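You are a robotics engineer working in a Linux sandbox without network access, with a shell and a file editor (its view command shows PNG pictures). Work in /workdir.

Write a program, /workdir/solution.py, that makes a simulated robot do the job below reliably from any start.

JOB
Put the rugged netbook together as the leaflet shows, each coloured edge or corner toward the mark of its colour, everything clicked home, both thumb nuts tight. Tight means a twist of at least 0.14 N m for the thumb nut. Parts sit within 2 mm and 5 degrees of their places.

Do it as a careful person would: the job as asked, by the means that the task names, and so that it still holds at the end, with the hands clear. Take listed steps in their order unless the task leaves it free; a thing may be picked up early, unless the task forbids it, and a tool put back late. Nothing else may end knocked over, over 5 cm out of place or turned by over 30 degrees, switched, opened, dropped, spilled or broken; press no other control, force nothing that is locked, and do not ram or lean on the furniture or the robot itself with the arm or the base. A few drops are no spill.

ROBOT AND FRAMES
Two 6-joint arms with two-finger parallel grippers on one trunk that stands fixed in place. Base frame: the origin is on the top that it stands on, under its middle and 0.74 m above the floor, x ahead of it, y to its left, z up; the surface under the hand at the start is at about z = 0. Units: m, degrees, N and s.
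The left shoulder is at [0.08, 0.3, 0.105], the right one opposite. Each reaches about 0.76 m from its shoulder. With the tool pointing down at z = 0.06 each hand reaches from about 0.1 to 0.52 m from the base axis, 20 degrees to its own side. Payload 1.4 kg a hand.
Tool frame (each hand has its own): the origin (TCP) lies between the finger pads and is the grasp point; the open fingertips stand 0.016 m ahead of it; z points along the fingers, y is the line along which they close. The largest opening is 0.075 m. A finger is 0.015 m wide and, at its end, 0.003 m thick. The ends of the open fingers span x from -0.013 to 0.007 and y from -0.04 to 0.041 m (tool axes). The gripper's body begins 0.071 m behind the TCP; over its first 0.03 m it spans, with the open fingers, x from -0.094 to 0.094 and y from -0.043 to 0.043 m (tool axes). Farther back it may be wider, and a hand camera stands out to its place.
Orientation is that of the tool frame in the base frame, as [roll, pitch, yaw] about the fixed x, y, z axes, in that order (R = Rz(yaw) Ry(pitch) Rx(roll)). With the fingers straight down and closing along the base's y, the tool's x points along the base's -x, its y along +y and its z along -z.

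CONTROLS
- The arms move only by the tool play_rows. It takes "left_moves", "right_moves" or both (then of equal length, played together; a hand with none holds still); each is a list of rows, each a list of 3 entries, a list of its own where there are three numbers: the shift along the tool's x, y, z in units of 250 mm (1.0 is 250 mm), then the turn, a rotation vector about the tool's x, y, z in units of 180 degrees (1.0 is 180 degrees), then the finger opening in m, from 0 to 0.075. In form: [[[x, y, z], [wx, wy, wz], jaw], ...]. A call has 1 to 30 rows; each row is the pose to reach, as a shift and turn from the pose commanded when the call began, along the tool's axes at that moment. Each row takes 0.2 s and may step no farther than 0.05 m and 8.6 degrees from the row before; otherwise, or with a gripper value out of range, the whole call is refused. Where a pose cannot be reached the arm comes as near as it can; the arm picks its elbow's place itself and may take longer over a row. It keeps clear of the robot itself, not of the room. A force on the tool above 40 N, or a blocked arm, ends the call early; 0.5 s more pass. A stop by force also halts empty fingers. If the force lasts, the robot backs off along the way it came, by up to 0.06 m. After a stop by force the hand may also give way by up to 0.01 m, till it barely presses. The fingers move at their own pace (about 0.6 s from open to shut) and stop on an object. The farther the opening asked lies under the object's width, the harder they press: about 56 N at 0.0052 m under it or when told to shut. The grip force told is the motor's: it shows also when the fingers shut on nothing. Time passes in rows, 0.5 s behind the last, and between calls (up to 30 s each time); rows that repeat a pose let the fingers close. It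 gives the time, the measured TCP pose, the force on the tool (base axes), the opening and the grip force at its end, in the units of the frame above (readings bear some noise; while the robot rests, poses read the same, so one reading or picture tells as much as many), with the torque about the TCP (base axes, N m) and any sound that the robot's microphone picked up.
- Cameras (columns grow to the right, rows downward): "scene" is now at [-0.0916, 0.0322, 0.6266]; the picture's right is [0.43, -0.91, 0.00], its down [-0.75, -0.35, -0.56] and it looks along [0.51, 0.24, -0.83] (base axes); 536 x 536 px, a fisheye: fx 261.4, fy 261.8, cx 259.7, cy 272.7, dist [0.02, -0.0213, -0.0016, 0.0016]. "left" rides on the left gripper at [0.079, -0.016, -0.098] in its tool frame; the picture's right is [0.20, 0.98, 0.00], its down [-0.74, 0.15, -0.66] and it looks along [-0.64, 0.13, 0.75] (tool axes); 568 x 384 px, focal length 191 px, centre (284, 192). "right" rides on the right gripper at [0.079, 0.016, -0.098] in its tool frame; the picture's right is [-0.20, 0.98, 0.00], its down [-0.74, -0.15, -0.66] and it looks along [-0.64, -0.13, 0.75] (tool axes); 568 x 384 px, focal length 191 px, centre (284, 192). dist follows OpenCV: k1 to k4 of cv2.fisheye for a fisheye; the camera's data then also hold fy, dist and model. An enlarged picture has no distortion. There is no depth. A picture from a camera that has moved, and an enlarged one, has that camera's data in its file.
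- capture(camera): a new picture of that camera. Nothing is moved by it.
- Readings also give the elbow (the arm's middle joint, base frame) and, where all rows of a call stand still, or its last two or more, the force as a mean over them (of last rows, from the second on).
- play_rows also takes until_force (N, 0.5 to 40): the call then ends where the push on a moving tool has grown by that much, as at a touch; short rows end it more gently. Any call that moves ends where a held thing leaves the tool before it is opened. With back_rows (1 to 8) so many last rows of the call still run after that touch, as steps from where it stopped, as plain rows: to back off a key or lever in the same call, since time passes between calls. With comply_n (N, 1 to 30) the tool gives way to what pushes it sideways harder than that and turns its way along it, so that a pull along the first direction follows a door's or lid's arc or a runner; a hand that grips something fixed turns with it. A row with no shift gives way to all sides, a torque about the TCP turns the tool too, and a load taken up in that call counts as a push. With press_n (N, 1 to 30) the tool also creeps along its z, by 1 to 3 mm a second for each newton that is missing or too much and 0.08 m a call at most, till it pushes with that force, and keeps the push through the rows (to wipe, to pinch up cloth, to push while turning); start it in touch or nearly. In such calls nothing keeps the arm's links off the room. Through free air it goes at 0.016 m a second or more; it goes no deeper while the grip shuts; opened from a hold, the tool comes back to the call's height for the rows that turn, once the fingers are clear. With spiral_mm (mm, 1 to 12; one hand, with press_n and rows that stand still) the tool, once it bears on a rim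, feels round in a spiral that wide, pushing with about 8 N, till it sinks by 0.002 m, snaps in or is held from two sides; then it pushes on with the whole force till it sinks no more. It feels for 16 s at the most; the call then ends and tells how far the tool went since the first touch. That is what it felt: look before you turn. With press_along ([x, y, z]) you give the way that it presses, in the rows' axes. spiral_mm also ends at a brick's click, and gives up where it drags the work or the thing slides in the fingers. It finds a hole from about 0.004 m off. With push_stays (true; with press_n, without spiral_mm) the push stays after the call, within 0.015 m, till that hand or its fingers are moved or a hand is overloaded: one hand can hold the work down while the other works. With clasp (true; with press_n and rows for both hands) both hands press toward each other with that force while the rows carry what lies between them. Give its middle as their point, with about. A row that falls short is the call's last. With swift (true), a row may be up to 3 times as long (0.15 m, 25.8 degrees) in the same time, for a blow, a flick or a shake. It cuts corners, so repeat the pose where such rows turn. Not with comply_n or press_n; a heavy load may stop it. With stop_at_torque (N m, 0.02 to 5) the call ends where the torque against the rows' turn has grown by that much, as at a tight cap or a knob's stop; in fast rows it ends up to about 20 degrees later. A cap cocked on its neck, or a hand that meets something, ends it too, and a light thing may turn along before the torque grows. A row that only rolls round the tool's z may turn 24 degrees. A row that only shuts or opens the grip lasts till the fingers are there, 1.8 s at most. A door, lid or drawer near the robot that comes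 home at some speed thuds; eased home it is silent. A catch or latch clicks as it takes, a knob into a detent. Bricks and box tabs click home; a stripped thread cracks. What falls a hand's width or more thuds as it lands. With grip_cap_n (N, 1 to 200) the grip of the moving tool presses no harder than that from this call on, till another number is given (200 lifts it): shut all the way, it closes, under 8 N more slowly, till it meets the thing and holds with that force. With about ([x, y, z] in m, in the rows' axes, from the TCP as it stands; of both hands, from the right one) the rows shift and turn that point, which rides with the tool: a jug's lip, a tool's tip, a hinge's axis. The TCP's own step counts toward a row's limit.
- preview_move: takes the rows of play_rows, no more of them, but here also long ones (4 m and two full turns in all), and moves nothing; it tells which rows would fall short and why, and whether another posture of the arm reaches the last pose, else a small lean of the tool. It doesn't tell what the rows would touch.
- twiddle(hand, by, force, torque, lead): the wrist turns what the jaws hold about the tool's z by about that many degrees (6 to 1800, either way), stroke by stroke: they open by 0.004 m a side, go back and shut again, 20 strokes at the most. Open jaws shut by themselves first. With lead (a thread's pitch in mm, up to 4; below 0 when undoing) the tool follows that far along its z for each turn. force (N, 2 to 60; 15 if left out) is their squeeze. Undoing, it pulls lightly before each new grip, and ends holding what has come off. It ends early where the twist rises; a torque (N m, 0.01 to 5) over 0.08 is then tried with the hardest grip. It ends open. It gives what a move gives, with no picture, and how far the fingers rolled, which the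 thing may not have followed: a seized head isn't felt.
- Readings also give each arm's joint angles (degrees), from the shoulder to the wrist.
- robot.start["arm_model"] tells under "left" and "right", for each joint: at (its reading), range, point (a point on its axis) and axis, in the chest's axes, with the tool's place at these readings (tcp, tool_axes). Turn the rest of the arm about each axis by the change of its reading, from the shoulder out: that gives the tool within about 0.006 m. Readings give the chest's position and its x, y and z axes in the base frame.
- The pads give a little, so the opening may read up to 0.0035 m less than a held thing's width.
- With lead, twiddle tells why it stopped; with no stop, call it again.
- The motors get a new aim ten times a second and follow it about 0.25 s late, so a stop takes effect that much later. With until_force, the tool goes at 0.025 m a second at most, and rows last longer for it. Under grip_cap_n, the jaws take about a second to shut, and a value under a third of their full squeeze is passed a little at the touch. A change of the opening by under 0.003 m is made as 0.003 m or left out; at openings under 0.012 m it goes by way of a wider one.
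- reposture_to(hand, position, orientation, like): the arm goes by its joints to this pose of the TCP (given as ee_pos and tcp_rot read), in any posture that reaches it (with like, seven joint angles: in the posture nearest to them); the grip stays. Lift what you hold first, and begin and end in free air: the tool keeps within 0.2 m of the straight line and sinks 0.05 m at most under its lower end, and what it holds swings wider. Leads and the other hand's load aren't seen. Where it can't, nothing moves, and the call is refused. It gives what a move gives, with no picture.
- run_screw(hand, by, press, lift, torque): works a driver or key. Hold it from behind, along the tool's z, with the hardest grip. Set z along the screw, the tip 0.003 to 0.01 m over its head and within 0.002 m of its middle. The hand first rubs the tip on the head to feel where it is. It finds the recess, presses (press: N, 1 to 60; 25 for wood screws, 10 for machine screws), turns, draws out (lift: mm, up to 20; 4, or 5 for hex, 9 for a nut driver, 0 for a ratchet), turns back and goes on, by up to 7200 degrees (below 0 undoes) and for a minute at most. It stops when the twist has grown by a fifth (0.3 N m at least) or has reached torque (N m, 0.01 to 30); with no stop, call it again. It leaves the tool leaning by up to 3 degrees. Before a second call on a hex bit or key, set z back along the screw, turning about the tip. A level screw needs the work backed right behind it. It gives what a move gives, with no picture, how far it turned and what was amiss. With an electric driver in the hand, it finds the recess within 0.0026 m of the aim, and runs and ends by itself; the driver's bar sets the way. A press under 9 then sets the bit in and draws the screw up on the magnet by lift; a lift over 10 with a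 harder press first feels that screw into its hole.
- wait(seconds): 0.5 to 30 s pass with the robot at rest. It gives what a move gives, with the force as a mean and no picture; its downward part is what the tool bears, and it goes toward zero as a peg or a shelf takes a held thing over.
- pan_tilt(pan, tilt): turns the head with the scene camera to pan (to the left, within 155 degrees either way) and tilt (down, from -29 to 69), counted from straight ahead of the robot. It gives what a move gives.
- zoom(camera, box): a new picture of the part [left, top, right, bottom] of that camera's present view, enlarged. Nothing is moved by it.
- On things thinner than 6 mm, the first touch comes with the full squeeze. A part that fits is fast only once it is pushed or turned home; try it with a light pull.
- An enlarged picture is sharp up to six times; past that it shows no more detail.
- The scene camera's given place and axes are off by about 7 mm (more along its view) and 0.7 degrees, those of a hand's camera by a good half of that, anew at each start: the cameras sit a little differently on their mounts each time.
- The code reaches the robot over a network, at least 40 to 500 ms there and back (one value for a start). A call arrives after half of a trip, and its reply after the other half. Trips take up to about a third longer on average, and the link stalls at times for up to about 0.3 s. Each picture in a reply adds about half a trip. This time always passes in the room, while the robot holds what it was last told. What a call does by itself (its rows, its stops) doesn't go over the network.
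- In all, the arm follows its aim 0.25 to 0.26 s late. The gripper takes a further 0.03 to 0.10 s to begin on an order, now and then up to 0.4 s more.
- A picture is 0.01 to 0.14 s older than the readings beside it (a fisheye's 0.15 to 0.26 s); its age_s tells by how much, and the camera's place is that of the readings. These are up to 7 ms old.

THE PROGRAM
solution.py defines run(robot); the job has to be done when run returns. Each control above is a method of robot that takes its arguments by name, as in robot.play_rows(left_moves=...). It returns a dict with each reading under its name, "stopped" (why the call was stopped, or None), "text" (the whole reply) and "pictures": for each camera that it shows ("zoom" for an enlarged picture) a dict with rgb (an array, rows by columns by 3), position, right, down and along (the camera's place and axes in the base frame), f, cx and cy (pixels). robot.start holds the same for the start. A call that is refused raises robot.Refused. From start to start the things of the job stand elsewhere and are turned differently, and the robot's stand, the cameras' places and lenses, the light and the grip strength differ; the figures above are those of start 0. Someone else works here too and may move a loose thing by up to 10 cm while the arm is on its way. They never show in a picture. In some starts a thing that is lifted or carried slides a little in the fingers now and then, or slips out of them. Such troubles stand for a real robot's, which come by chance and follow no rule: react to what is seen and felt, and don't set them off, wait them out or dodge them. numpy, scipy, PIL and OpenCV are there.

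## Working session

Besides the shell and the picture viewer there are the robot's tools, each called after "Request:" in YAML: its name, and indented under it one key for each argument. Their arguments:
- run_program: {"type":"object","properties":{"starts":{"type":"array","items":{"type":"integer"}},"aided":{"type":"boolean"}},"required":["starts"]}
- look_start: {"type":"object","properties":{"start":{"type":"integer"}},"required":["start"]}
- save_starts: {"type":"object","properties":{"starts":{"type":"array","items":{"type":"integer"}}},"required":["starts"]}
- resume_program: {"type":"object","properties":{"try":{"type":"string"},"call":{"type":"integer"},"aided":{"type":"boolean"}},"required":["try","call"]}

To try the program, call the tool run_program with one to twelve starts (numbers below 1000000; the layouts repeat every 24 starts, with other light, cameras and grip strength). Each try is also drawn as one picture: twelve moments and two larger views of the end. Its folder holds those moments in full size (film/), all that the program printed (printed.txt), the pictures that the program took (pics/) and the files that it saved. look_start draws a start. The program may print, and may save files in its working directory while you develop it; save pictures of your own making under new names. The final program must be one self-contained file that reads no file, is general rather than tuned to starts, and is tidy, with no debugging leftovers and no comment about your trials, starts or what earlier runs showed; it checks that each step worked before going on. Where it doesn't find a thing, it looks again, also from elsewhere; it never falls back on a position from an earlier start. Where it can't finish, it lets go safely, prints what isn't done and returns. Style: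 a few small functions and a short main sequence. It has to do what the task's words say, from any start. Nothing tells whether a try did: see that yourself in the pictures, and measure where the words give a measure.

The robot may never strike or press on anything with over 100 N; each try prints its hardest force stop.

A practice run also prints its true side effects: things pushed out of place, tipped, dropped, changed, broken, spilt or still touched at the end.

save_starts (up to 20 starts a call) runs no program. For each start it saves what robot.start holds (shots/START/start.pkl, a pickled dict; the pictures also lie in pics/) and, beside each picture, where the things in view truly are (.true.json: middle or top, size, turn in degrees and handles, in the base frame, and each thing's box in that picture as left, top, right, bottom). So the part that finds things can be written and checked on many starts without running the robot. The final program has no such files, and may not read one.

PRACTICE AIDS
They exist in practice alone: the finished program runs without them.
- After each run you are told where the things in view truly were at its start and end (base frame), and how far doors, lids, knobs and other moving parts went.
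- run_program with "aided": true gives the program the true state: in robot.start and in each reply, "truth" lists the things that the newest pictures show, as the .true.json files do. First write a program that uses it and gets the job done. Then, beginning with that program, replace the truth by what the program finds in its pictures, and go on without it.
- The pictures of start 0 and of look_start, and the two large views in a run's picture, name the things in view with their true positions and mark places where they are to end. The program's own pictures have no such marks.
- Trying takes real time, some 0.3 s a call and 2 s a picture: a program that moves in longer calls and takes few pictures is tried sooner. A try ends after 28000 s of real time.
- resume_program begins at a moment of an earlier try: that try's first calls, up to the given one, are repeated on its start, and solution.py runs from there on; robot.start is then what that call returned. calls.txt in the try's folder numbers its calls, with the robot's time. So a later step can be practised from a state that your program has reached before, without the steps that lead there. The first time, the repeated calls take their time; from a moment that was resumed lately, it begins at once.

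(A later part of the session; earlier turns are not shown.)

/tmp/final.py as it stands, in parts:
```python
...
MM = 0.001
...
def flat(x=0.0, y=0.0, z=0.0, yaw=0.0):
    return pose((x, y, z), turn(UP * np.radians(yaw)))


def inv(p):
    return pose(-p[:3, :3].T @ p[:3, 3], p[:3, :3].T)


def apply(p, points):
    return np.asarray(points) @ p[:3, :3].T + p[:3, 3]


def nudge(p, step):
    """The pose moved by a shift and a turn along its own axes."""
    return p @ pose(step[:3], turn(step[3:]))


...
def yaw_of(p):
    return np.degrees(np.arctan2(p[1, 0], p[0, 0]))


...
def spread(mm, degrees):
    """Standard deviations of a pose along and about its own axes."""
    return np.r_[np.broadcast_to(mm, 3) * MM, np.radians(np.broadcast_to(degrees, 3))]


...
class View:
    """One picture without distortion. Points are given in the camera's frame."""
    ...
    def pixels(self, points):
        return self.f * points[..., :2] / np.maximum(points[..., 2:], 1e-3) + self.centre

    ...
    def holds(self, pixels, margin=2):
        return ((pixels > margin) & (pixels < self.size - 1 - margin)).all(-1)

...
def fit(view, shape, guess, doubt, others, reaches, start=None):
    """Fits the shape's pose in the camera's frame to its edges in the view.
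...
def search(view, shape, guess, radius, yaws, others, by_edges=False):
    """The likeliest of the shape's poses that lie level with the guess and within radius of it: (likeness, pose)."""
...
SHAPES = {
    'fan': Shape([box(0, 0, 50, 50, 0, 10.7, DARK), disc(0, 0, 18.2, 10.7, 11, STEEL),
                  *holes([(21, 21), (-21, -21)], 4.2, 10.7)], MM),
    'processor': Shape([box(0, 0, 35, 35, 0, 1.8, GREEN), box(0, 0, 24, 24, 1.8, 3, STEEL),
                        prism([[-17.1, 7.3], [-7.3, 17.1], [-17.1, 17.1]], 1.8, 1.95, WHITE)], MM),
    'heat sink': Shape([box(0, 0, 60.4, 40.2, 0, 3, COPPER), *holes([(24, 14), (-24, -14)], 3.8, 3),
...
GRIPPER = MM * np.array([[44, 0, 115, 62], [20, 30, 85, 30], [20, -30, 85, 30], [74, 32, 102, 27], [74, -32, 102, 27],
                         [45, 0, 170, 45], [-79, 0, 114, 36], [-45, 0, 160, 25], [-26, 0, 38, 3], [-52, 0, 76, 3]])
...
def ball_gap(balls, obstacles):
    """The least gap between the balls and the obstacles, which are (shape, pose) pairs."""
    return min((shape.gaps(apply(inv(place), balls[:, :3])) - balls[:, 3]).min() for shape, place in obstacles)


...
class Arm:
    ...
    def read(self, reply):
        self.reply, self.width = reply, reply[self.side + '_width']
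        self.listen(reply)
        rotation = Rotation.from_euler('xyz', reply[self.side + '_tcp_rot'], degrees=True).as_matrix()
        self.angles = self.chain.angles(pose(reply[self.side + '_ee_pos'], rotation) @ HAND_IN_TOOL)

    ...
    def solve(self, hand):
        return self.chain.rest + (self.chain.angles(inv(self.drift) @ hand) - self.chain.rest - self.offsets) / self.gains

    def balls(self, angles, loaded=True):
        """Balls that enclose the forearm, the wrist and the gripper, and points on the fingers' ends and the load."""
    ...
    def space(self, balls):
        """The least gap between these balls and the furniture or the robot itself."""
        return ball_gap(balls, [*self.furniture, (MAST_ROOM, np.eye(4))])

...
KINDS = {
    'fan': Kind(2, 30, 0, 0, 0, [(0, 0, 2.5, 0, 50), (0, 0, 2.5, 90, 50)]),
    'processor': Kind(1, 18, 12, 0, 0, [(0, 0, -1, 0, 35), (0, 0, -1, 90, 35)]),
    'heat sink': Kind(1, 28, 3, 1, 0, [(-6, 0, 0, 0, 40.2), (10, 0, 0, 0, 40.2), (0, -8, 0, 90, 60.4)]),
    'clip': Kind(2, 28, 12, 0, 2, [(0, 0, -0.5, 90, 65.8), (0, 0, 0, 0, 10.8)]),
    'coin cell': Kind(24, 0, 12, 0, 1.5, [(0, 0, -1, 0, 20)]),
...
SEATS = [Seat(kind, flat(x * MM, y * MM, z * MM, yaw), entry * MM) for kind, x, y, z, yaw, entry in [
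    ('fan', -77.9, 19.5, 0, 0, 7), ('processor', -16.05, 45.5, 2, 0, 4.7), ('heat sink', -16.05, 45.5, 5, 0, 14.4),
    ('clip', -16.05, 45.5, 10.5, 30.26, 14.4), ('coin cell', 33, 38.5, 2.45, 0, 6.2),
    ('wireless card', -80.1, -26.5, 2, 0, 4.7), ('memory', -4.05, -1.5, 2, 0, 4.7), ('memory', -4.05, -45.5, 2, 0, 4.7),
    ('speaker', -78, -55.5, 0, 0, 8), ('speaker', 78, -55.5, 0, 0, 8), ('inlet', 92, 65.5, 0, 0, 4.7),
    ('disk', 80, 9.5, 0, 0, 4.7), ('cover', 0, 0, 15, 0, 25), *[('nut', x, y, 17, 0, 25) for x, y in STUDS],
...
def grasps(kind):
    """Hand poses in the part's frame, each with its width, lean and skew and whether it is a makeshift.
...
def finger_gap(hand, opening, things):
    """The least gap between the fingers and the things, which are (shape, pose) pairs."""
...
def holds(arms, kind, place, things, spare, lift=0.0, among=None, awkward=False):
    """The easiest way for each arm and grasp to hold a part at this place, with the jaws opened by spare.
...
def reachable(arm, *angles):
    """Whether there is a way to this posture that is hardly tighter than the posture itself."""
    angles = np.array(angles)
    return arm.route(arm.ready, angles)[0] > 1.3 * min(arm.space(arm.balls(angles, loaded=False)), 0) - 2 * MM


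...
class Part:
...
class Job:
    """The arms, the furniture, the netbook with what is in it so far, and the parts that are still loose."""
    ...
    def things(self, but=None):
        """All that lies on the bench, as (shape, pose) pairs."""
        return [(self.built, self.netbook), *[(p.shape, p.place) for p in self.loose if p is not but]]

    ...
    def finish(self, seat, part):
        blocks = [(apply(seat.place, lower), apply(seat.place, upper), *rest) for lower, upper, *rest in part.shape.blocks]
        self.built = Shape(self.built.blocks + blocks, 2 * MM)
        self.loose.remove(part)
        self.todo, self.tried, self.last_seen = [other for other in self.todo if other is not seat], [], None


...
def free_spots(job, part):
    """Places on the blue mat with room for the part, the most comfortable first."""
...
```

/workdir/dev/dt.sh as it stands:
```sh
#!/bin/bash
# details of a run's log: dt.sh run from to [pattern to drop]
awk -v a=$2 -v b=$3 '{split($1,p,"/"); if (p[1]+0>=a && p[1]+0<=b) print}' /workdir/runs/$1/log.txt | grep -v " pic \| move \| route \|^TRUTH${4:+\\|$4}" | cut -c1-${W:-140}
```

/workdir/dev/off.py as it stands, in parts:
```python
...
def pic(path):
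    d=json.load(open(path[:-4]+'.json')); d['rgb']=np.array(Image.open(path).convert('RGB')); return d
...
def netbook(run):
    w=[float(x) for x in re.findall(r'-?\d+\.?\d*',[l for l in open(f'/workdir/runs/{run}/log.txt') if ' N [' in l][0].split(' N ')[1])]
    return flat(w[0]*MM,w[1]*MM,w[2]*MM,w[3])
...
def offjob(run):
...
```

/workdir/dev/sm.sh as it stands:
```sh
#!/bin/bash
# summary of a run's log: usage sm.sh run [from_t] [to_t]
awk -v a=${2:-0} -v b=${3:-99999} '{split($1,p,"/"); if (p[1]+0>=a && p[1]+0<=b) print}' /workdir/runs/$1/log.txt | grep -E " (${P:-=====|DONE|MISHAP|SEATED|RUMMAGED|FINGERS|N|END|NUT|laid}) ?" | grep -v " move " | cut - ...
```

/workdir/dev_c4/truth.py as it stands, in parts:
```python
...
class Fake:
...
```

```bash
cd /workdir/dev; cat > ov.sh <<'E'
#!/bin/bash
# overview of a run: one line per move
W=110 P="=====|MISHAP|SEATED|RUMMAGED|PREPARED|END|GAVEUP|CHECK|PUSHED" /workdir/dev/sm.sh $1 $2 $3 | awk '{ $1=substr($1,1,index($1,"/")-1); print}' | sed 's/strain//; s/\[.*\]//; s/MISHAP/!!/; s/SEATED/S/; s/CHECK [a-z ]*/C /; s/PUSHED/P/; s/True/+/; s/False/-/; s/\(\.[0-9]\)[0-9]/\1/g; s/  */ /g; s/the \(left\|right\) arm was stopped: //; s/stopped in row [0-9]* ([a-z ]*): //' | cut -c1-60 | paste -sd'|' | sed 's/|\([0-9]*\) =====/\n\1/g; s/|[0-9]* /|/g' | cut -c1-${X:-300}
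E
chmod +x ov.sh; for r in 10 15; do echo "--- $r"; ./ov.sh 028_start$r; done
```

```text
--- 10
119 PREPARED 
119 fan left 50.0 1.6 3.2 lean 0.0|S 0 0.3 0.1 7.0|C 0.1 -0.3 0.0 +
214 processor left 35.0 1.4 3.1 lean 0.0|S 0 0.9 2.6 2.7|C 0.3 0.0 0.6 +
277 heat sink right 40.2 1.4 1.4 lean 0.0
345 heat sink left 40.2 1.4 2.9 lean 0.0|S 0 0.3 -0.8 9.4|C 0.3 -1.2 0.3 +
407 clip right 10.8 2.4 5.2 lean 15.0|S 0 1.1 0.1 1.9|C 1.0 2.8 0.8 +|P 2.3 +
508 coin cell left 20.0 2.8 6.6 lean 15.0|S 0 1.6 0.3 -1.7|S 1 0.8 0.4 -3.7|C 0.3 0.7 0.1 +|P 0.2 +
588 wireless card left 30.0 1.9 3.4 lean 5.0|S 0 1.5 1.2 -1.3|S 1 1.5 1.3 -1.3|S 2 1.7 1.1 -1.8|S 3 0.8 0.9 -1.8|C 0.7 2.2 0.1 +|P 0.7 +
735 memory left 67.8 1.6 2.9 lean 5.0|S 0 0.3 0.2 1.5|C 0.7 1.6 0.8 +|P 1.8 +
804 memory right 29.9 2.6 4.3 lean 15.0|S 0 0.4 1.1 1.5|C 0.5 1.9 1.9 +|P 1.6 +
889 speaker right 56.0 1.5 1.5 lean 0.0
944 speaker left 56.0 1.6 2.6 lean 0.0
970 speaker left 15.8 1.4 3.2 lean 0.0|S 0 0.4 -0.6 8.0|C 0.5 -0.9 0.6 +
1020 speaker right 15.8 6.4 6.0 lean 30.0|S 0 0.8 2.1 8.0|C 0.2 -0.5 0.0 +
1098 inlet left 13.6 2.0 2.9 lean 5.0|S 0 0.3 0.6 3.2|C 0.5 1.4 1.2 +|P -0.2 -|C 0.2 0.4 1.7 +
1189 disk left 54.0 9.4 8.3 lean 25.0
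1277 disk left 54.0 4.8 3.3 lean 10.0
1288 disk right 54.0 3.8 3.2 lean 20.0
1352 disk left 54.0 6.0 2.3 lean 0.0|S 0 0.8 0.5 4.7|C 0.7 0.1 0.3 +
1413 cover left 13.0 1.5 1.3 lean 0.0|S 0 0.9 0.4 10.0|C 0.9 0.1 0.0 +
1474 nut right 19.6 1.5 2.8 lean 5.0
1500 nut right 19.6 1.5 2.8 lean 5.0|S 0 0.4 0.6 4.0|!! the force on the tool passed its limi|!! the held thing left the tool; the com|!! the held thing left the tool; the com|!! the held thing left the tool; the com
2093 nut right 19.6 1.4 1.5 lean 0.0|S 0 0.7 1.5 4.0|!! the held thing left the tool; the com
2514 battery left 47.4 1.5 2.7 lean 0.0|S 0 1.2 4.2 12.8|C 1.5 8.7 1.2 -|P 4.8 -|C 1.1 6.9 1.0 +|P 2.8 +
2610 foot left 18.0 1.7 3.2 lean 5.0|S 0 0.6 -0.3 3.1|C 0.4 1.3 0.7 +|P 1.6 +
2687 foot left 18.0 1.7 2.0 lean 5.0|S 0 2.1 1.5 3.1|S 1 2.1 1.5 3.1|S 2 2.0 1.4 3.1|S 3 2.0 1.4 3.1|S 4 2.0 1.4 3.1|S 5 2.1 1.5 3.1|!! the foot doesn't go into its seat
2889 foot left 18.0 1.4 1.8 lean 0.0|S 0 0.8 0.3 3.1|C 1.0 1.2 0.4 +|P 2.0 +
2967 foot left 18.0 1.9 2.3 lean 0.0|S 0 0.4 1.6 3.1|S 1 0.3 1.3 2.6|S 2 0.4 1.2 2.6|S 3 0.2 1.5 2.6|S 4 0.3 1.4 2.6|S 5 0.2 1.5 2.6|!! the foot doesn't go into its seat
3182 foot right 18.0 1.5 2.3 lean 5.0|S 0 0.3 -0.5 3.1|C 0.5 1.9 2.5 +|P 0.6 +
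3268 foot left 18.0 9.7 9.0 lean 40.0|S 0 1.9 0.7 3.1|C 0.8 0.7 0.4 +|P 2.4 +|END
--- 15
127 PREPARED 
127 fan left 50.0 2.4 2.3 lean 5.0|S 0 0.2 0.9 7.0|C 0.3 -0.2 0.5 +
208 processor left 35.0 4.3 4.0 lean 15.0|S 0 1.7 2.0 2.7|S 1 1.0 0.1 2.7|C 0.3 0.1 0.3 +
287 heat sink right 60.4 1.6 2.2 lean 5.0|!! the held thing left the tool; the co|RUMMAGED heat sink 1.3 -80.9 2.8
380 heat sink left 40.2 1.4 3.0 lean 0.0|S 0 0.9 0.6 9.4|C 0.7 -0.2 1.3 +
477 clip right 10.8 1.6 2.7 lean 0.0|S 0 0.1 0.5 1.9|C 1.2 2.8 1.3 +|P 2.3 +
578 coin cell right 20.0 3.7 5.8 lean 15.0|S 0 2.0 -0.5 2.2|C 1.2 1.1 1.0 +|P 1.5 +
671 wireless card right 30.0 2.1 4.9 lean 5.0|S 0 0.9 2.2 0.7|S 1 0.8 0.5 0.7|C 1.0 3.1 0.1 +|P 2.5 +
769 memory right 29.9 1.4 2.8 lean 0.0|S 0 0.8 0.5 1.0|C 0.2 2.1 2.2 +|P 2.2 +
869 memory right 29.9 1.5 2.7 lean 0.0|S 0 0.7 0.7 0.5|C 0.4 1.4 0.7 +|P 2.4 +
973 speaker right 56.0 1.4 2.7 lean 0.0|S 0 0.6 -0.1 8.0|C 0.3 -0.5 1.1 +
1077 speaker right 56.0 6.4 7.3 lean 30.0|!! the netbook isn't seen where it stood
1195 speaker right 56.0 1.7 2.5 lean 0.0|S 0 1.0 7.8 8.0|S 1 0.7 -0.0 8.0|C 0.5 -0.0 1.4 +
1276 inlet right 13.6 2.7 3.5 lean 15.0|S 0 0.2 1.0 4.7|C 0.6 0.6 0.7 +
1330 disk left 54.0 4.0 3.5 lean 20.0
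1389 disk right 54.0 1.6 2.3 lean 0.0|S 0 0.8 1.0 4.7|C 0.7 0.5 0.4 +|!! no way is found to bring the cover to its seat|RUMMAGED cover 1.4 -166.5 0.1|!! no way is found to bring the cover to its seat|RUMMAGED cover 1.4 -166.5 0.1|!! no way is found to bring the cover to its seat|RUMMAGED cover 1.4 -
1910 nut right 19.6 1.6 1.5 lean 0.0|S 0 0.8 0.0 4.0
2262 nut right 19.6 2.1 1.4 lean 0.0|S 0 0.8 2.6 4.0|S 1 0.5 2.2 4.0|S 2 0.4 2.1 4.0|S 3 0.2 1.9 4.0
2737 battery left 47.4 1.4 2.2 lean 0.0|S 0 1.9 0.4 12.8|C 2.0 5.4 0.6 +|P 3.8 +
2817 foot left 18.0 1.4 2.0 lean 0.0|S 0 0.8 -0.8 3.1|C 0.3 0.6 0.6 +|P 1.8 +
2874 foot left 18.0 2.0 1.8 lean 0.0|S 0 0.2 0.0 3.1|C 0.5 1.1 3.2 -|P 1.1 -|C 0.3 1.2 3.0 -|P 1.2 +
2952 foot left 18.0 3.5 3.1 lean 15.0|S 0 0.4 -0.7 3.1|C 0.8 0.9 0.5 +|P 2.2 +
3035 foot left 18.0 3.6 4.0 lean 15.0|S 0 0.4 -0.8 3.1|C 0.5 0.3 0.7 +|P -0.7 +|END
```

```bash
cd /workdir/dev; cat > t_why.py <<'E'
from off import *
import sys,collections
run,kind=sys.argv[1:3]; job,V=offjob(run)
for seat in SEATS:
    if seat.kind==kind: break
    p=next((p for p in job.loose if p.kind==seat.kind),None)
    if p is None: p=Part(seat.kind,np.eye(4)); job.loose.append(p)
    job.finish(seat,p)
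part=max((p for p in job.loose if p.kind==kind),key=lambda p:p.place[0,3]); things=job.things(part); turns=KINDS[kind].turns
print(kind,part.place[:3,3],yaw_of(part.place),'leaflet',job.furniture[2][1][:3,3],'links',job.arms[0].chain.links.round(3).tolist(),np.degrees(job.arms[0].chain.limits).round())
rows=[]
for arm in job.arms:
  for n,(grasp,width,lean,skew,mk) in enumerate(grasps(kind)):
    for k in range(turns):
        hand=part.place@flat(yaw=360*k/turns)@grasp; a=arm.solve(hand)
        room=min(arm.chain.room(a),arm.chain.room(arm.solve(flat(z=.02)@hand))+2)
        if room>0:
            b=arm.balls(a,False)[:-2]; cl=b[:,2]-b[:,3]; sp=[arm.space(x[None]) for x in b]
            rows.append((min(room-3,cl.min()*1e3,min(sp)*1e3),arm.side,lean,round(np.degrees(skew)),np.degrees(a).round().tolist(),'room %.1f clear %.0f(%d) space %.0f(%d) gap %.1f bg %.0f'%(room,cl.min()*1e3,cl.argmin(),min(sp)*1e3,np.argmin(sp),finger_gap(hand,width+8*MM,things)*1e3,ball_gap(b[b[:,3]>.01],things)*1e3)))
for r in sorted(rows,key=lambda r:-r[0])[:6]: print(*r[1:])
for aw in (False,True):
    st=holds(job.arms,kind,part.place,things,8*MM/(1+aw),awkward=aw); print(aw,len(st),sum(reachable(h.arm,*h.arm.solve(h.hand)) for h in list(st.values())[:30]))
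print('ends',{k:round(h.strain,1) for k,h in holds(job.arms,kind,job.netbook@seat.place,things,3*MM,lift=2.3*MM).items()}.__len__(),'spots',len(free_spots(job,part)))
E
python3 t_why.py 028_start12 disk; python3 t_why.py 028_start15 cover; python3 t_why.py 028_start17 foot; grep "direct cover" ../runs/028_start15/log.txt | head -3;  grep "direct disk" ../runs/028_start12/log.txt | head -3
```

```text
disk [0.6  0.48 0.  ] -89.45 leaflet [0.5 0.2 0. ] links [[0.06, 0.3, 0.105], [0.02, 0.0, 0.0], [0.0, 0.0, 0.264], [0.0, 0.0, 0.252], [-0.0, -0.0, -0.074], [0.0, 0.0, 0.0], [-0.045, 0.0, -0.182]] [[-173.  -88.  -12. -254.  -88. -118.]
 [ 148.  118.  161.  -78.   88.  118.]]
left -35 12 [22.0, 53.0, 42.0, -125.0, -19.0, -29.0] room 22.1 clear 17(12) space 16(10) gap 10.0 bg 4
left -35 0 [21.0, 50.0, 48.0, -131.0, -12.0, -17.0] room 28.1 clear 17(12) space 13(6) gap 10.0 bg 4
left -30 12 [19.0, 55.0, 37.0, -122.0, -3.0, -6.0] room 16.0 clear 21(14) space 10(6) gap 10.0 bg 15
left -30 0 [20.0, 56.0, 34.0, -119.0, -10.0, -17.0] room 12.7 clear 21(14) space 13(6) gap 10.0 bg 15
left -35 24 [23.0, 58.0, 32.0, -116.0, -25.0, -41.0] room 10.9 clear 17(12) space 17(10) gap 10.0 bg 4
left -35 12 [19.0, 49.0, 50.0, -134.0, -4.0, -6.0] room 30.9 clear 17(12) space 8(6) gap 10.0 bg 4
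False 2 0
True 10 4
ends 33 spots 247
cover [0.24 0.45 0.  ] -166.33 leaflet [0.54 0.05 0.  ] links [[0.06, 0.3, 0.105], [0.02, 0.0, 0.0], [0.0, 0.0, 0.264], [0.0, 0.0, 0.252], [-0.0, -0.0, -0.074], [0.0, 0.0, 0.0], [-0.045, 0.0, -0.182]] [[-173.  -88.  -12. -254.  -88. -118.]
 [ 148.  118.  161.  -78.   88.  118.]]
left 10 12 [32.0, 14.0, 103.0, -108.0, 5.0, -30.0] room 27.0 clear 43(14) space 92(12) gap 10.0 bg 41
left 5 24 [40.0, 12.0, 103.0, -110.0, 0.0, -3.0] room 26.6 clear 41(14) space 69(9) gap 10.0 bg 54
left 5 12 [38.0, 12.0, 104.0, -110.0, 1.0, -12.0] room 26.2 clear 41(14) space 80(9) gap 10.0 bg 52
left 10 0 [35.0, 15.0, 101.0, -107.0, 4.0, -21.0] room 25.9 clear 43(14) space 92(9) gap 10.0 bg 43
left 10 12 [37.0, 16.0, 100.0, -106.0, 2.0, -11.0] room 25.3 clear 43(14) space 77(9) gap 10.0 bg 45
left 5 0 [36.0, 11.0, 105.0, -111.0, 2.0, -22.0] room 25.2 clear 41(14) space 87(12) gap 10.0 bg 51
False 12 12
True 62 30
ends 23 spots 0
foot [ 0.65  0.48 -0.  ] -0.04 leaflet [0.49 0.2  0.  ] links [[0.06, 0.3, 0.105], [0.02, 0.0, 0.0], [0.0, 0.0, 0.264], [0.0, 0.0, 0.252], [-0.0, -0.0, -0.074], [0.0, 0.0, 0.0], [-0.045, -0.0, -0.182]] [[-173.  -88.  -12. -254.  -88. -118.]
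 [ 148.  118.  161.  -78.   88.  118.]]
left -40 0 [20.0, 57.0, 36.0, -132.0, -13.0, -15.0] room 16.1 clear 7(12) space 7(6) gap 10.0 bg -6
left -40 0 [20.0, 57.0, 36.0, -132.0, -13.0, -15.0] room 16.1 clear 7(12) space 7(6) gap 10.0 bg -6
left -40 0 [22.0, 63.0, 24.0, -121.0, -23.0, -30.0] room 0.7 clear 7(12) space 12(10) gap 10.0 bg -6
left -40 0 [22.0, 63.0, 24.0, -121.0, -23.0, -30.0] room 0.7 clear 7(12) space 12(10) gap 10.0 bg -6
left -40 0 [18.0, 55.0, 40.0, -135.0, -2.0, -2.0] room 20.5 clear 7(12) space -3(6) gap 10.0 bg -6
left -40 0 [18.0, 55.0, 40.0, -135.0, -2.0, -2.0] room 20.5 clear 7(12) space -3(6) gap 10.0 bg -6
False 0 0
True 0 0
ends 18 spots 171
1451/2053 direct cover 12 23 None
1451/2055 direct cover 62 23 None
1490/2151 direct cover 12 23 None
1140/1713 direct disk 2 33 None
1140/1714 direct disk 10 33 None
1187/1804 direct disk 2 32 None
```

```bash
cd /workdir/dev; grep -E "direct foot|RUMMAGED foot" ../runs/028_start17/log.txt | tail -22 | head -8; cat > t_x.py <<'E'
from off import *
v=View(pic('/workdir/runs/027_start5/pics/091_zoom.png')); c=View(pic('/workdir/runs/027_start5/pics/092_left.png'))
job=Job(truth.Fake(5)); arm=job.arms[0]
head=nudge(np.eye(4),np.array([-3.09,-2.72,13.08,-.78,.11,-1.5])/U)
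hand=flat(.4733,.2985,.010,34.1)
im=cv2.resize((255*(v.rgb/255)**.6).astype('uint8')[:,:,::-1],None,fx=3,fy=3,interpolation=cv2.INTER_CUBIC)
W=inv(v.told@head)
f=fit(v,SHAPES['fan'],W@flat(.475,.297,0,-56),spread((12,12,.1),.1),[],(12,8,6,4,2,1)); print(f[1])
W=f[0]@inv(flat(.475,.297,0,-56))
for b in GRIPPER:
    p=apply(W@hand,b[:3]); u=(v.pixels(p)+.5)*3; cv2.circle(im,tuple(u.round().astype(int)),int(3*b[3]*v.f/p[2]),(0,255,0),1)
p=apply(W@hand,arm.told_mount[:3,3]); u=(v.pixels(p)+.5)*3; cv2.circle(im,tuple(u.round().astype(int)),int(3*.02*v.f/p[2]),(0,0,255),1); print(arm.told_mount[:3,3])
cv2.imwrite('/workdir/tmp/m0.png',im[300:1300,600:1400])
E
python3 t_x.py
```

```text
3047/4836 direct foot 2 76 None
3074/4872 RUMMAGED foot 1.46 [649.13 484.45  -0.28] -0.00 1.11
3074/4873 direct foot 2 76 None
3074/4874 direct foot 2 76 None
3105/4911 RUMMAGED foot 1.46 [650.73 481.04  -1.05] -0.00 1.08
3105/4912 direct foot 2 76 None
3105/4913 direct foot 2 76 None
3137/4952 RUMMAGED foot 1.46 [650.92 481.38  -0.62] -0.00 1.26
0.7303370786516854
[-0.08 -0.02  0.11]
```

View /workdir/tmp/m0.png

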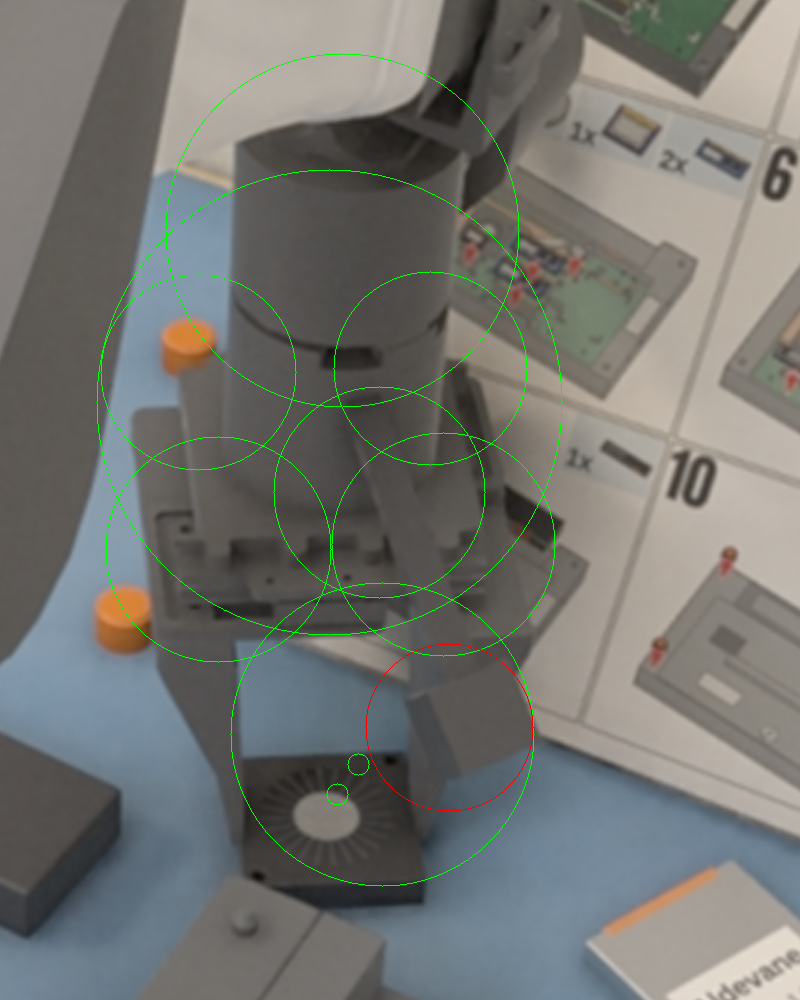

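```bash
cd /workdir/dev; ./dt.sh 028_start17 478 534 " register " | head -24; grep " move " ../runs/028_start17/log.txt | awk -F/ '$1>=490 && $1<=534' | cut -c1-120; grep -B12 -m1 "out of reach" ../runs/028_start17/texts.txt | cut -c1-200 | head -30; grep -A22 -m1 "out of reach" ../runs/028_start17/texts.txt | cut -c1-300 | grep -v "^right"
```

```text
478/675 inspect heat sink 0.93 [ 0.36  0.11 -0.53 -0.64  0.32  0.62]
478 TRUE heat sink [269. 253.  29.] -90.0 tilt 0 [0.023, 0.034] mine [278.8 209.8  28. ]
478/675 misfit [ 0.36  0.11 -0.53 -0.64  0.32  0.62]
478/675 CHECK heat sink 0.53 -0.36 0.71 True
478/676 DONE heat sink 17
478/676 direct clip 48 62 8.60
478/676 ===== clip left 65.80 strain 4.03 4.57 lean 20.00
489/687 search clip 0.03 0.79
489/687 askew 0.66 0.87 [-3.9  -4.84  4.44  6.09  2.59 -0.14]
489/687 locate clip 0.87 [-2.62 15.28  4.44  5.99  2.8   3.85] [ 186.27 -220.67   16.44]
489 TRUE clip [ 192. -205.   14.] -32.0 tilt 0 [0.012, 0.015] mine [ 186.3 -220.7   16.4]
493/692 search clip 0.12 0.88
493/692 locate clip 0.99 [ 2.02 -4.46  4.35 -0.19  0.03 -1.16] [ 183.96 -215.82   20.2 ]
493 TRUE clip [ 192. -205.   14.] -32.0 tilt 0 [0.012, 0.015] mine [ 184.  -215.8   20.2]
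493/692 direct clip 60 62 7.30
493/692 ===== clip left 65.80 strain 3.69 3.61 lean 15.00
498/697 search clip 0.03 0.88
498/697 locate clip 0.91 [-1.83 -0.44  0.2   1.02 -0.01  0.56] [ 182.12 -216.25   20.35]
498 TRUE clip [ 192. -205.   14.] -32.0 tilt 0 [0.012, 0.015] mine [ 182.1 -216.2   20.4]
501.6 REPLY {'left hand out of reach, approached as far as the arm can': 'row 9 (row 9: the arm would meet the other arm; short by 0.006 m a
503/700 MISHAP the left arm was stopped: left hand out of reach, approached as far as the arm can
517/723 sight 0.94
517/723 netbook [-0.03 -0.06  0.    0.    0.    0.01]
517/723 direct clip 56 62 9.86
493/690 move left 0 [-75.97, 51.87, 20.52, -94.8, -5.13, -20.23] [0.0, -1.37, -8.56, 6.96, 0.0, 0.0] [-0.13, -0.54, 1.24
498/696 move left 1 [-76.81, 55.23, 22.18, -99.49, -1.06, -17.29] [-0.86, 3.12, 2.4, -4.71, 4.14, 3.02] [-0.05, -0.29, -
507/705 move left 0 [-76.93, 53.85, 20.7, -98.15, -0.51, -16.67] [0.0, -1.38, -3.99, 3.38, 0.0, 0.0] [-0.07, -0.56, 1.86
514/712 move left 1 [-9.99, 11.55, 80.13, -91.68, -0.0, -0.01] [66.87, -42.86, 61.29, 5.38, 0.54, 16.66] [-0.35, 0.3, -0
517/715 move left 0 [0.0, -40.0, 85.0, -135.0, -0.0, 0.0] [9.63, -51.25, 4.7, -43.15, 0.0, 0.27] [0.55, 0.78, 0.03, -0.3
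chest axes: [[1.0, 0.0, 0.0], [0.0, 1.0, 0.0], [0.0, 0.0, 1.0]]
head pan, tilt: [-24.9, 68.7]

t: 501.6
left_ee_pos: [0.1905, -0.2173, 0.0494]
left_tcp_rot: [174.2, 20.3, 85.2]
left_ft_force: [1.1, -5.9, 1.4]
left_torque: [0.05, 0.0, -0.05]
left_width: 0.0747
left_grip_force: 0.1
left_joint angles: [77.1, 55.0, 0.0, 41.4, 62.6, 89.5, -16.6]
left_elbow: [0.1129, 0.0702, 0.2569]
left hand out of reach, approached as far as the arm can: row 9 (row 9: the arm would meet the other arm; short by 0.006 m and 1.0 degrees)
left hand out of reach, approached as far as the arm can: row 9 (row 9: the arm would meet the other arm; short by 0.006 m and 1.0 degrees)
left joints allow a turn about the tool's z of: [0.0, -140.0]
chest position: [-0.0002, -0.0, 0.1051]
chest axes: [[1.0, 0.0, 0.0], [0.0, 1.0, 0.0], [0.0, 0.0, 1.0]]
head pan, tilt: [-24.9, 68.7]

t: 502.8
left_ee_pos: [0.1913, -0.2192, 0.0596]
left_tcp_rot: [174.0, 20.9, 85.1]
left_ft_force: [-0.9, 6.2, -2.3]
left_torque: [-0.03, -0.02, 0.0]
left_width: 0.0747
left_grip_force: 0.1
left_joint angles: [77.0, 55.3, 0.0, 38.7, 64.3, 89.5, -16.7]
left_elbow: [0.113, 0.0691, 0.2549]
```

```bash
cd /workdir/dev; P="MISHAP|SEATED|NUT|TW|STROKE|REPLY|trim|TRUE" W=110 ./sm.sh 028_start10 1560 2095 | awk '/ TW /{printf "%s:%s/%s/%s ", substr($1,1,index($1,"/")-1),$3,$4,$6; next} / trim /{printf "t%s ",$NF; next} {print "\n" $0}' | grep -v '^$' | cut -c1-700
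```

```text
1564/2277 STROKE left 238
1584 TRUE nut [357. 114.  50.] 52.0 tilt 0 [0.045, 0.054] mine [353.9 105.1  45.3]
1584/2301 NUT False 1.00 4.84
1592:0.12/17.70/0.43 1595:0.07/17.60/0.49 1597:0.11/17.50/0.34 1600:0.18/17.60/0.50 1602:0.21/17.50/0.89 1604:0.18/17.60/1.17 t-0.17 1621:0.07/18.00/0.64 1624:0.08/17.90/0.70 1626:0.05/17.90/0.49 1629:0.07/17.90/0.56 1631:0.09/17.90/0.96 1634:0.10/17.90/0.92 1649:0.08/17.90/0.06 1651:0.04/17.80/0.19 1654:0.07/17.80/0.10 1656:0.11/17.90/0.62 1659:0.11/17.80/0.72 1661:0.09/17.80/0.86 t0.01 1678:0.08/17.90/0.04 1681:0.07/17.90/0.58 1683:0.07/17.90/0.31 1686:0.11/17.90/0.82 1688:0.08/17.90/0.77 1691:0.07/17.90/0.99 1706:0.06/18.00/0.28 1709:0.08/17.90/0.28 1712:0.10/17.80/0.39 1714:0.15/17.90/0.73 1716:0.09/17.90/0.69 1719:0.11/17.90/0.69 t-0.10 1736:0.09/17.90/0.16 1738:0.06/17.90/0.40 1741:0.1
1752 TRUE nut [357. 114.  47.] 143.0 tilt 0 [0.042, 0.051] mine [354.5 105.1  42.2]
1752/2731 NUT False 0.61 1.73
t1.10 t-0.04 1771:0.09/18.40/-0.58 1774:0.05/17.70/-0.55 1776:0.07/17.60/-0.47 1779:0.07/17.60/-0.15 1781:0.09/17.60/-0.28 1784:0.10/17.50/-0.33 t1.56 t0.37 1802:0.06/17.70/-1.05 1805:0.10/17.70/-0.94 1807:0.09/17.60/-0.75 1810:0.07/17.60/-0.67 1812:0.09/17.60/-0.39 1814:0.10/17.60/-0.57 t1.45 t1.39 t1.07 t0.45 1836:0.09/17.70/-0.94 1838:0.06/17.60/-0.74 1841:0.07/17.70/-0.87 1844:0.07/17.60/-0.46 1846:0.07/17.60/-0.60 1848:0.07/17.60/-0.59 t1.62 t1.43 t1.03 t-1.01 t1.96 
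1868.6 REPLY {'stopped': 'stopped in row 5 (left hand): the force on the tool passed its limit at 40 N (the re
1869/2971 MISHAP the left arm was stopped: stopped in row 5 (left hand): the force on the tool passed its limi
1884/2994 STROKE left 238
1901 TRUE nut [357. 114.  45.] -169.0 tilt 0 [0.041, 0.05] mine [355.2 103.4  41.5]
1901/3008 NUT False 1.29 1.05
t1.29 t-0.51 1912:0.08/17.60/0.18 1914:0.07/17.50/-0.05 1917:0.06/17.50/-0.11 1920:0.21/17.50/0.40 1922:0.47/17.90/0.53 t0.18 1938:0.10/13.90/-0.52 
1940.3 REPLY {'stopped': 'stopped in row 5 (left hand): the held thing left the tool; the commanded pose is no
1941/3090 MISHAP the left arm was stopped: stopped in row 5 (left hand): the held thing left the tool; the com
1952/3107 STROKE left 238
1967 TRUE nut [357. 114.  45.] 5.0 tilt 0 [0.04, 0.049] mine [355.  103.2  41.4]
1967/3121 NUT False 1.37 0.93
t-0.38 1977:0.14/13.80/-0.09 
1979.0 REPLY {'stopped': 'stopped in row 5 (left hand): the held thing left the tool; the commanded pose is no
1980/3145 MISHAP the left arm was stopped: stopped in row 5 (left hand): the held thing left the tool; the com
1991/3164 STROKE left 238
2008 TRUE nut [357. 113.  45.] 5.0 tilt 0 [0.04, 0.049] mine [355.  103.4  41.5]
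2008/3179 NUT False 1.24 0.95
t-1.14 t-0.35 2020:0.11/14.20/-0.15 
2021.4 REPLY {'stopped': 'stopped in row 5 (left hand): the held thing left the tool; the commanded pose is no
2022/3203 MISHAP the left arm was stopped: stopped in row 5 (left hand): the held thing left the tool; the com
2034/3221 STROKE left 238
2049 TRUE nut [356. 113.  45.] 5.0 tilt 0 [0.04, 0.049] mine [354.9 103.5  41.3]
2049/3234 NUT False 1.08 0.81
t-1.17 t0.83 t-1.38 t1.42 t0.45 2065:0.20/18.90/-0.51 2068:0.25/18.90/-0.77 2070:0.34/18.80/-0.70 t-0.83 t1.53 t-0.01 2087:0.22/18.90/-0.56 2089:0.31/18.60/-0.60 
2093 TRUE nut [356. 113.  45.] 3.0 tilt 0 [0.04, 0.049] mine [355.  104.9  40.8]
2093/3308 NUT True 0.40 0.26
```

```bash
cd /workdir; cat > dev/tx.py <<'E'
import re,sys
run,side,a,b=sys.argv[1],sys.argv[2],float(sys.argv[3]),float(sys.argv[4])
for t in open(f'/workdir/runs/{run}/texts.txt').read().split('\n\n'):
    m=re.search(r'\bt: ([\d.]+)',t)
    if m and a<=float(m[1])<=b and side+'_ee_pos' in t: print(m[1],*[re.search(side+'_'+k+r': (.*)',t)[1].replace(' ','') for k in('ee_pos','width','grip_force','ft_force','torque')],*re.findall('heard: (.*)',t))
E
python3 dev/tx.py 028_start10 left 1846 1870; grep -E " move | trim " runs/028_start10/log.txt | awk -F/ '$1>=1850 && $1<=1869' | cut -c1-170; python3 dev/tx.py 028_start10 left 1924 1941; for r in runs/02[568]_*; do grep -E " TW |NUT True" $r/log.txt | awk '/NUT/{printf "| "; next} $3>0.19{printf "%s ",$3}'; echo; done
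```

```text
1846.0 [0.3559,0.1087,0.0556] 0.0176 31.5 [3.0,-4.2,2.2] [-0.14,-0.13,0.07]
1848.4 [0.3532,0.1116,0.055] 0.0176 30.6 [1.5,-4.3,1.9] [-0.24,-0.11,0.07]
1849.6 [0.3529,0.1111,0.0547] 0.0396 0.1 [0.0,0.6,-0.3] [0.0,-0.03,-0.07]
1856.3 [0.3576,0.1189,0.0577] 0.0396 0.1 [5.8,-3.1,0.5] [-0.03,0.06,-0.05]
1859.9 [0.3553,0.1189,0.0562] 0.0396 0.2 [4.1,-0.5,2.8] [0.06,0.09,-0.06]
1861.3 [0.3551,0.1191,0.0563] 0.0396 0.0 [0.0,0.4,0.7] [-0.02,-0.02,0.0]
1862.7 [0.3553,0.119,0.0565] 0.0396 0.0 [1.0,-0.5,0.4] [-0.02,0.01,0.0]
1864.2 [0.3555,0.1188,0.0569] 0.0396 0.2 [-0.6,0.9,0.5] [0.02,0.01,0.03]
1865.5 [0.3572,0.1184,0.0589] 0.0396 0.0 [0.8,-0.6,-1.3] [0.01,0.0,-0.02]
1867.0 [0.3545,0.1201,0.056] 0.0396 0.2 [2.6,-1.8,2.7] [-0.01,0.03,-0.01]
1868.6 [0.3564,0.1193,0.0571] 0.0183 14.0 [-0.5,1.1,1.2] [-0.01,-0.05,-0.02]
1869.4 [0.3556,0.12,0.0573] 0.0183 13.8 [-3.5,0.4,-6.4] [-0.04,-0.04,-0.04]
1860/2953 move left 1 [-24.04, 15.67, 88.6, -102.96, -1.81, 110.99] [14.33, 0.05, -0.12, -0.0, 0.43, 224.06] [-0.1, -0.4, 0.23, -0.74, -0.33, 0.49] [-1.0, 1.0, 1.0, -1.0,
1861/2957 move left 1 [-23.94, 16.07, 87.85, -101.71, -1.47, 110.5] [0.0, 0.0, -0.52, 0.51, 0.0, 0.0] [-0.02, 0.06, -0.58, 0.5, -0.0, 0.02] [0.0, 0.0, -1.0, 1.0, 0.0, 0.0
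1861/2957 trim [0.   0.   1.73] 1.62
1863/2959 move left 1 [-23.92, 16.01, 87.76, -101.79, -1.47, 110.48] [0.0, 0.0, -0.67, 0.42, 0.0, 0.0] [0.0, -0.04, -0.57, 0.36, 0.0, -0.0] [0.0, 0.0, -1.0, 1.0, 0.0, 0.0
1863/2959 trim [ 0.19 -0.21  1.62] 1.43
1864/2961 move left 1 [-23.93, 16.04, 87.54, -101.74, -1.47, 110.48] [0.0, 0.0, -0.79, 0.41, 0.0, 0.0] [0.02, -0.03, -0.66, 0.3, 0.0, -0.02] [0.0, 0.0, -1.0, 1.0, 0.0, 0.
1864/2961 trim [ 0.01 -0.1   1.43] 1.03
1866/2962 move left 1 [-23.94, 16.08, 87.5, -101.7, -1.47, 110.5] [0.0, 0.0, -0.7, 0.35, 0.0, 0.0] [-0.05, 0.02, -0.27, 0.21, -0.01, 0.05] [0.0, 0.0, -1.0, 1.0, 0.0, 0.0]
1866/2962 trim [-0.17  0.1   1.03] -1.01
1867/2964 move left 1 [-23.89, 16.05, 88.45, -101.74, -1.46, 110.46] [0.0, 0.0, 0.68, 0.16, 0.0, 0.0] [-0.09, -0.03, 0.05, 0.19, 0.02, -0.0] [0.0, 0.0, 1.0, 1.0, 0.0, 0.0
1867/2964 trim [-1.89  0.6  -1.01] 1.96
1929.8 [0.3541,0.1164,0.0577] 0.0399 0.1 [4.0,-2.3,0.5] [0.01,0.07,-0.03]
1932.2 [0.3532,0.1174,0.0562] 0.0399 0.0 [1.2,1.7,2.4] [0.05,0.06,-0.1]
1933.6 [0.3531,0.1175,0.0575] 0.0399 0.1 [-1.0,0.7,0.3] [0.02,-0.01,-0.03]
1935.3 [0.3559,0.1177,0.0574] 0.0187 32.9 [0.8,-0.7,0.5] [0.03,-0.06,-0.05]
1938.5 [0.3621,0.1217,0.0577] 0.0139 30.0 [-1.9,6.2,-0.2] [-0.06,-0.03,0.1]
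1940.3 [0.3674,0.1242,0.0573] 0.0 41.9 [0.7,0.9,0.6] [-0.1,-0.02,-0.05]



0.20 0.20 0.35 0.41 | 0.47 0.33 | 
0.20 0.33 0.43 | 0.23 0.35 0.27 0.33 | 
0.41 0.32 | 0.30 0.34 | 


0.21 0.21 0.47 0.20 0.25 0.34 0.22 0.31 | 0.21 0.44 0.40 | 
0.30 0.26 0.50 0.29 | 0.20 0.44 0.21 0.26 0.29 | 
0.25 0.32 0.38 | 0.33 0.37 | 
0.46 0.34 | 0.37 0.25 0.38 | 
```

```bash
cd /workdir/dev; P="=====|MISHAP|SEATED|CHECK|PUSHED|pressed|gripped|tipped|misfit|touch|sunk|eased|wiggled|TRUE|pic|REPLY" W=120 ./sm.sh 028_start12 2700 2915 | grep -v "pic.*held" | head -60; for r in 028_start10 028_start15 028_start17; do t=$(grep "===== battery" ../runs/$r/log.txt | tail -1 | cut -d/ -f1); P="SEATED|tipped|misfit|touch|sunk|eased" W=100 ./sm.sh $r $t $((t+100)) | head -11; done
```

```text
2705 TRUE battery [348. 207.  74.] -90.0 tilt 5 [0.055, 0.093] mine [352.5 202.3  63.4]
2708 TRUE battery [349. 204.  63.] -90.0 tilt 4 [0.046, 0.081] mine [354.5 199.4  53.1]
2713/4597 tipped [-5.79  2.63 -2.79 -0.1   4.18  0.1 ] [0.73, 0.97, -0.96]
2715/4601 tipped [-0.23  1.28 -1.69 -0.33  3.17 -0.02] [-1.04, 5.23, -3.29]
2717/4605 tipped [-0.23  1.31 -3.59  0.16  1.76 -0.09] [4.15, 1.21, -1.23]
2718/4609 tipped [-0.19  1.55 -7.35 -0.04  0.27 -0.13] [0.41, 2.29, 1.23]
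2720/4612 tipped [-0.88  0.22 -7.31  0.26  0.26 -0.14] [5.64, -0.41, 0.04]
2729/4633 touch 12.30 depth 12.80
2732/4641 wiggled 12.14
2734/4645 pressed 6.00 [0.6, -0.5, 0.0] False [350.82 193.41  49.61]
2735/4647 eased 7.02
2735 TRUE battery [346. 199.  43.] -90.0 tilt 1 [0.032, 0.054] mine [351.  194.5  32.6]
2735/4650 misfit [-0.67 -0.57  7.13  0.74  0.16  0.08]
2735/4650 SEATED 0 0.93 7.60 12.80
2740 TRUE battery [352. 199.  41.] -90.0 tilt 30 [0.02, 0.062] mine [355.9 192.5  28.4]
2740/4669 pic 133 inspect
2740/4669 misfit [ 1.35  4.27  7.89 -0.53  0.61 -0.08]
2740/4669 CHECK battery 4.53 8.38 0.81 False
2740/4669 MISHAP the battery doesn't lie in its seat
2764/4698 ===== battery left 47.40 strain 1.85 2.65 lean 0.00
2778 TRUE battery [352. 199.  41.] -90.0 tilt 30 [0.02, 0.062] mine [355.  192.5  29.2]
2778/4718 pic 134 inspect
2794/4730 gripped [-1.18  8.61 17.55  3.26 -0.14  0.08] 21.60 47.40 57.80
2794/4730 MISHAP the fingers didn't close on the battery as they should
2806/4754 ===== battery left 47.40 strain 3.81 2.64 lean 0.00
2820 TRUE battery [352. 199.  41.] -90.0 tilt 30 [0.02, 0.061] mine [354.4 192.   28.8]
2820/4774 pic 135 inspect
2836/4788 gripped [-0.24  7.01 16.85  2.71 -0.24  0.17] 22.00 47.40 57.80
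2836/4788 MISHAP the fingers didn't close on the battery as they should
2865 TRUE battery [353. 199.  40.] -90.0 tilt 29 [0.02, 0.061] mine [359.  192.8  29.3]
2865/4832 pic 136 inspect
2865/4832 misfit [1.03 7.41 8.82 1.38 9.35 0.79]
2865/4832 CHECK battery 7.96 14.56 9.40 False
2865/4832 MISHAP the battery doesn't lie in its seat
2884/4853 ===== battery left 47.40 strain 4.33 2.73 lean 0.00
2898 TRUE battery [353. 199.  40.] -90.0 tilt 29 [0.02, 0.061] mine [360.  193.9  30.5]
2898/4871 pic 137 inspect
2912/4882 gripped [-1.09  1.13  6.38 -0.15  0.84 -0.66] 0.00 47.40 44.60
2912/4882 MISHAP the fingers didn't close on the battery as they should
2514/4136 misfit [-0.17  0.08  0.52  0.12  0.24 -0.  ]
2559/4205 tipped [-5.3   1.27 -3.79 -0.16  4.11 -0.13] [-0.86, 0.52, -1.45]
2561/4210 tipped [ 3.59 -1.   -3.45 -0.91  2.72 -0.16] [-5.4, 6.58, -4.66]
2562/4213 tipped [ 3.75  0.83 -6.34 -0.43  1.51 -0.39] [5.74, -1.79, -1.98]
2564/4217 tipped [ 3.1   1.84 -7.98  0.37  0.17 -0.21] [5.64, -2.72, -0.5]
2565/4221 tipped [ 1.31  0.58 -8.07  0.37  0.17 -0.21] [5.57, -4.81, -0.47]
2567/4225 touch 5.57 depth 12.80
2569/4230 sunk 3.97
2571/4236 eased 4.47
2571/4238 misfit [ 1.11  0.23  3.69  0.58  0.78 -0.25]
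2571/4238 SEATED 0 1.28 4.28 12.80
2737/4245 misfit [ 0.13  0.38  1.12 -0.38  0.69  0.  ]
2785/4311 tipped [-4.34  3.28 -3.22  0.26  3.76  0.03] [-0.55, -0.03, -1.13]
2786/4314 tipped [ 2.75  0.23 -5.76 -0.92  3.31 -0.02] [-5.6, 8.17, -4.99]
2788/4317 tipped [ 3.74  1.66 -7.66 -0.29  1.23 -0.34] [6.86, -5.03, -0.78]
2789/4320 tipped [  4.32   1.59 -10.85  -0.39  -0.49  -0.34] [6.64, -4.48, -1.12]
2791/4324 tipped [  1.89   0.43 -11.19  -0.01  -0.08  -0.24] [8.22, -6.71, -0.96]
2793/4328 touch 2.51 depth 12.80
2794/4332 sunk -0.08
2794/4335 misfit [ 0.71  1.78  0.12  0.29  0.5  -0.02]
2794/4335 SEATED 0 1.93 0.47 12.80
2799/4350 misfit [0.59 1.95 5.03 0.44 0.53 0.  ]
2642/4161 tipped [-3.92  2.77 -3.28 -0.19  4.01  0.  ] [0.06, 0.15, -0.78]
2644/4165 tipped [ 2.54  1.82 -2.06 -0.16  3.11 -0.09] [2.33, 2.81, -3.38]
2645/4169 tipped [ 2.28  2.25 -4.97 -0.18  1.28 -0.28] [3.89, -0.1, -1.88]
2647/4173 tipped [ 2.83  2.3  -7.47  0.21 -0.28 -0.27] [4.6, 0.73, -1.16]
2649/4177 tipped [ 0.78  0.77 -8.1   0.33  0.02 -0.07] [5.63, -2.19, -0.77]
2660/4202 touch 11.59 depth 12.80
2667/4216 sunk 4.11
2670/4226 eased 0.42
2670/4230 misfit [ 0.56  0.21  1.17  0.83  0.05 -0.08]
2670/4230 SEATED 0 0.65 1.68 12.80
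2676/4246 misfit [ 2.11 -0.76  6.37 -1.17  0.62 -0.06]
```

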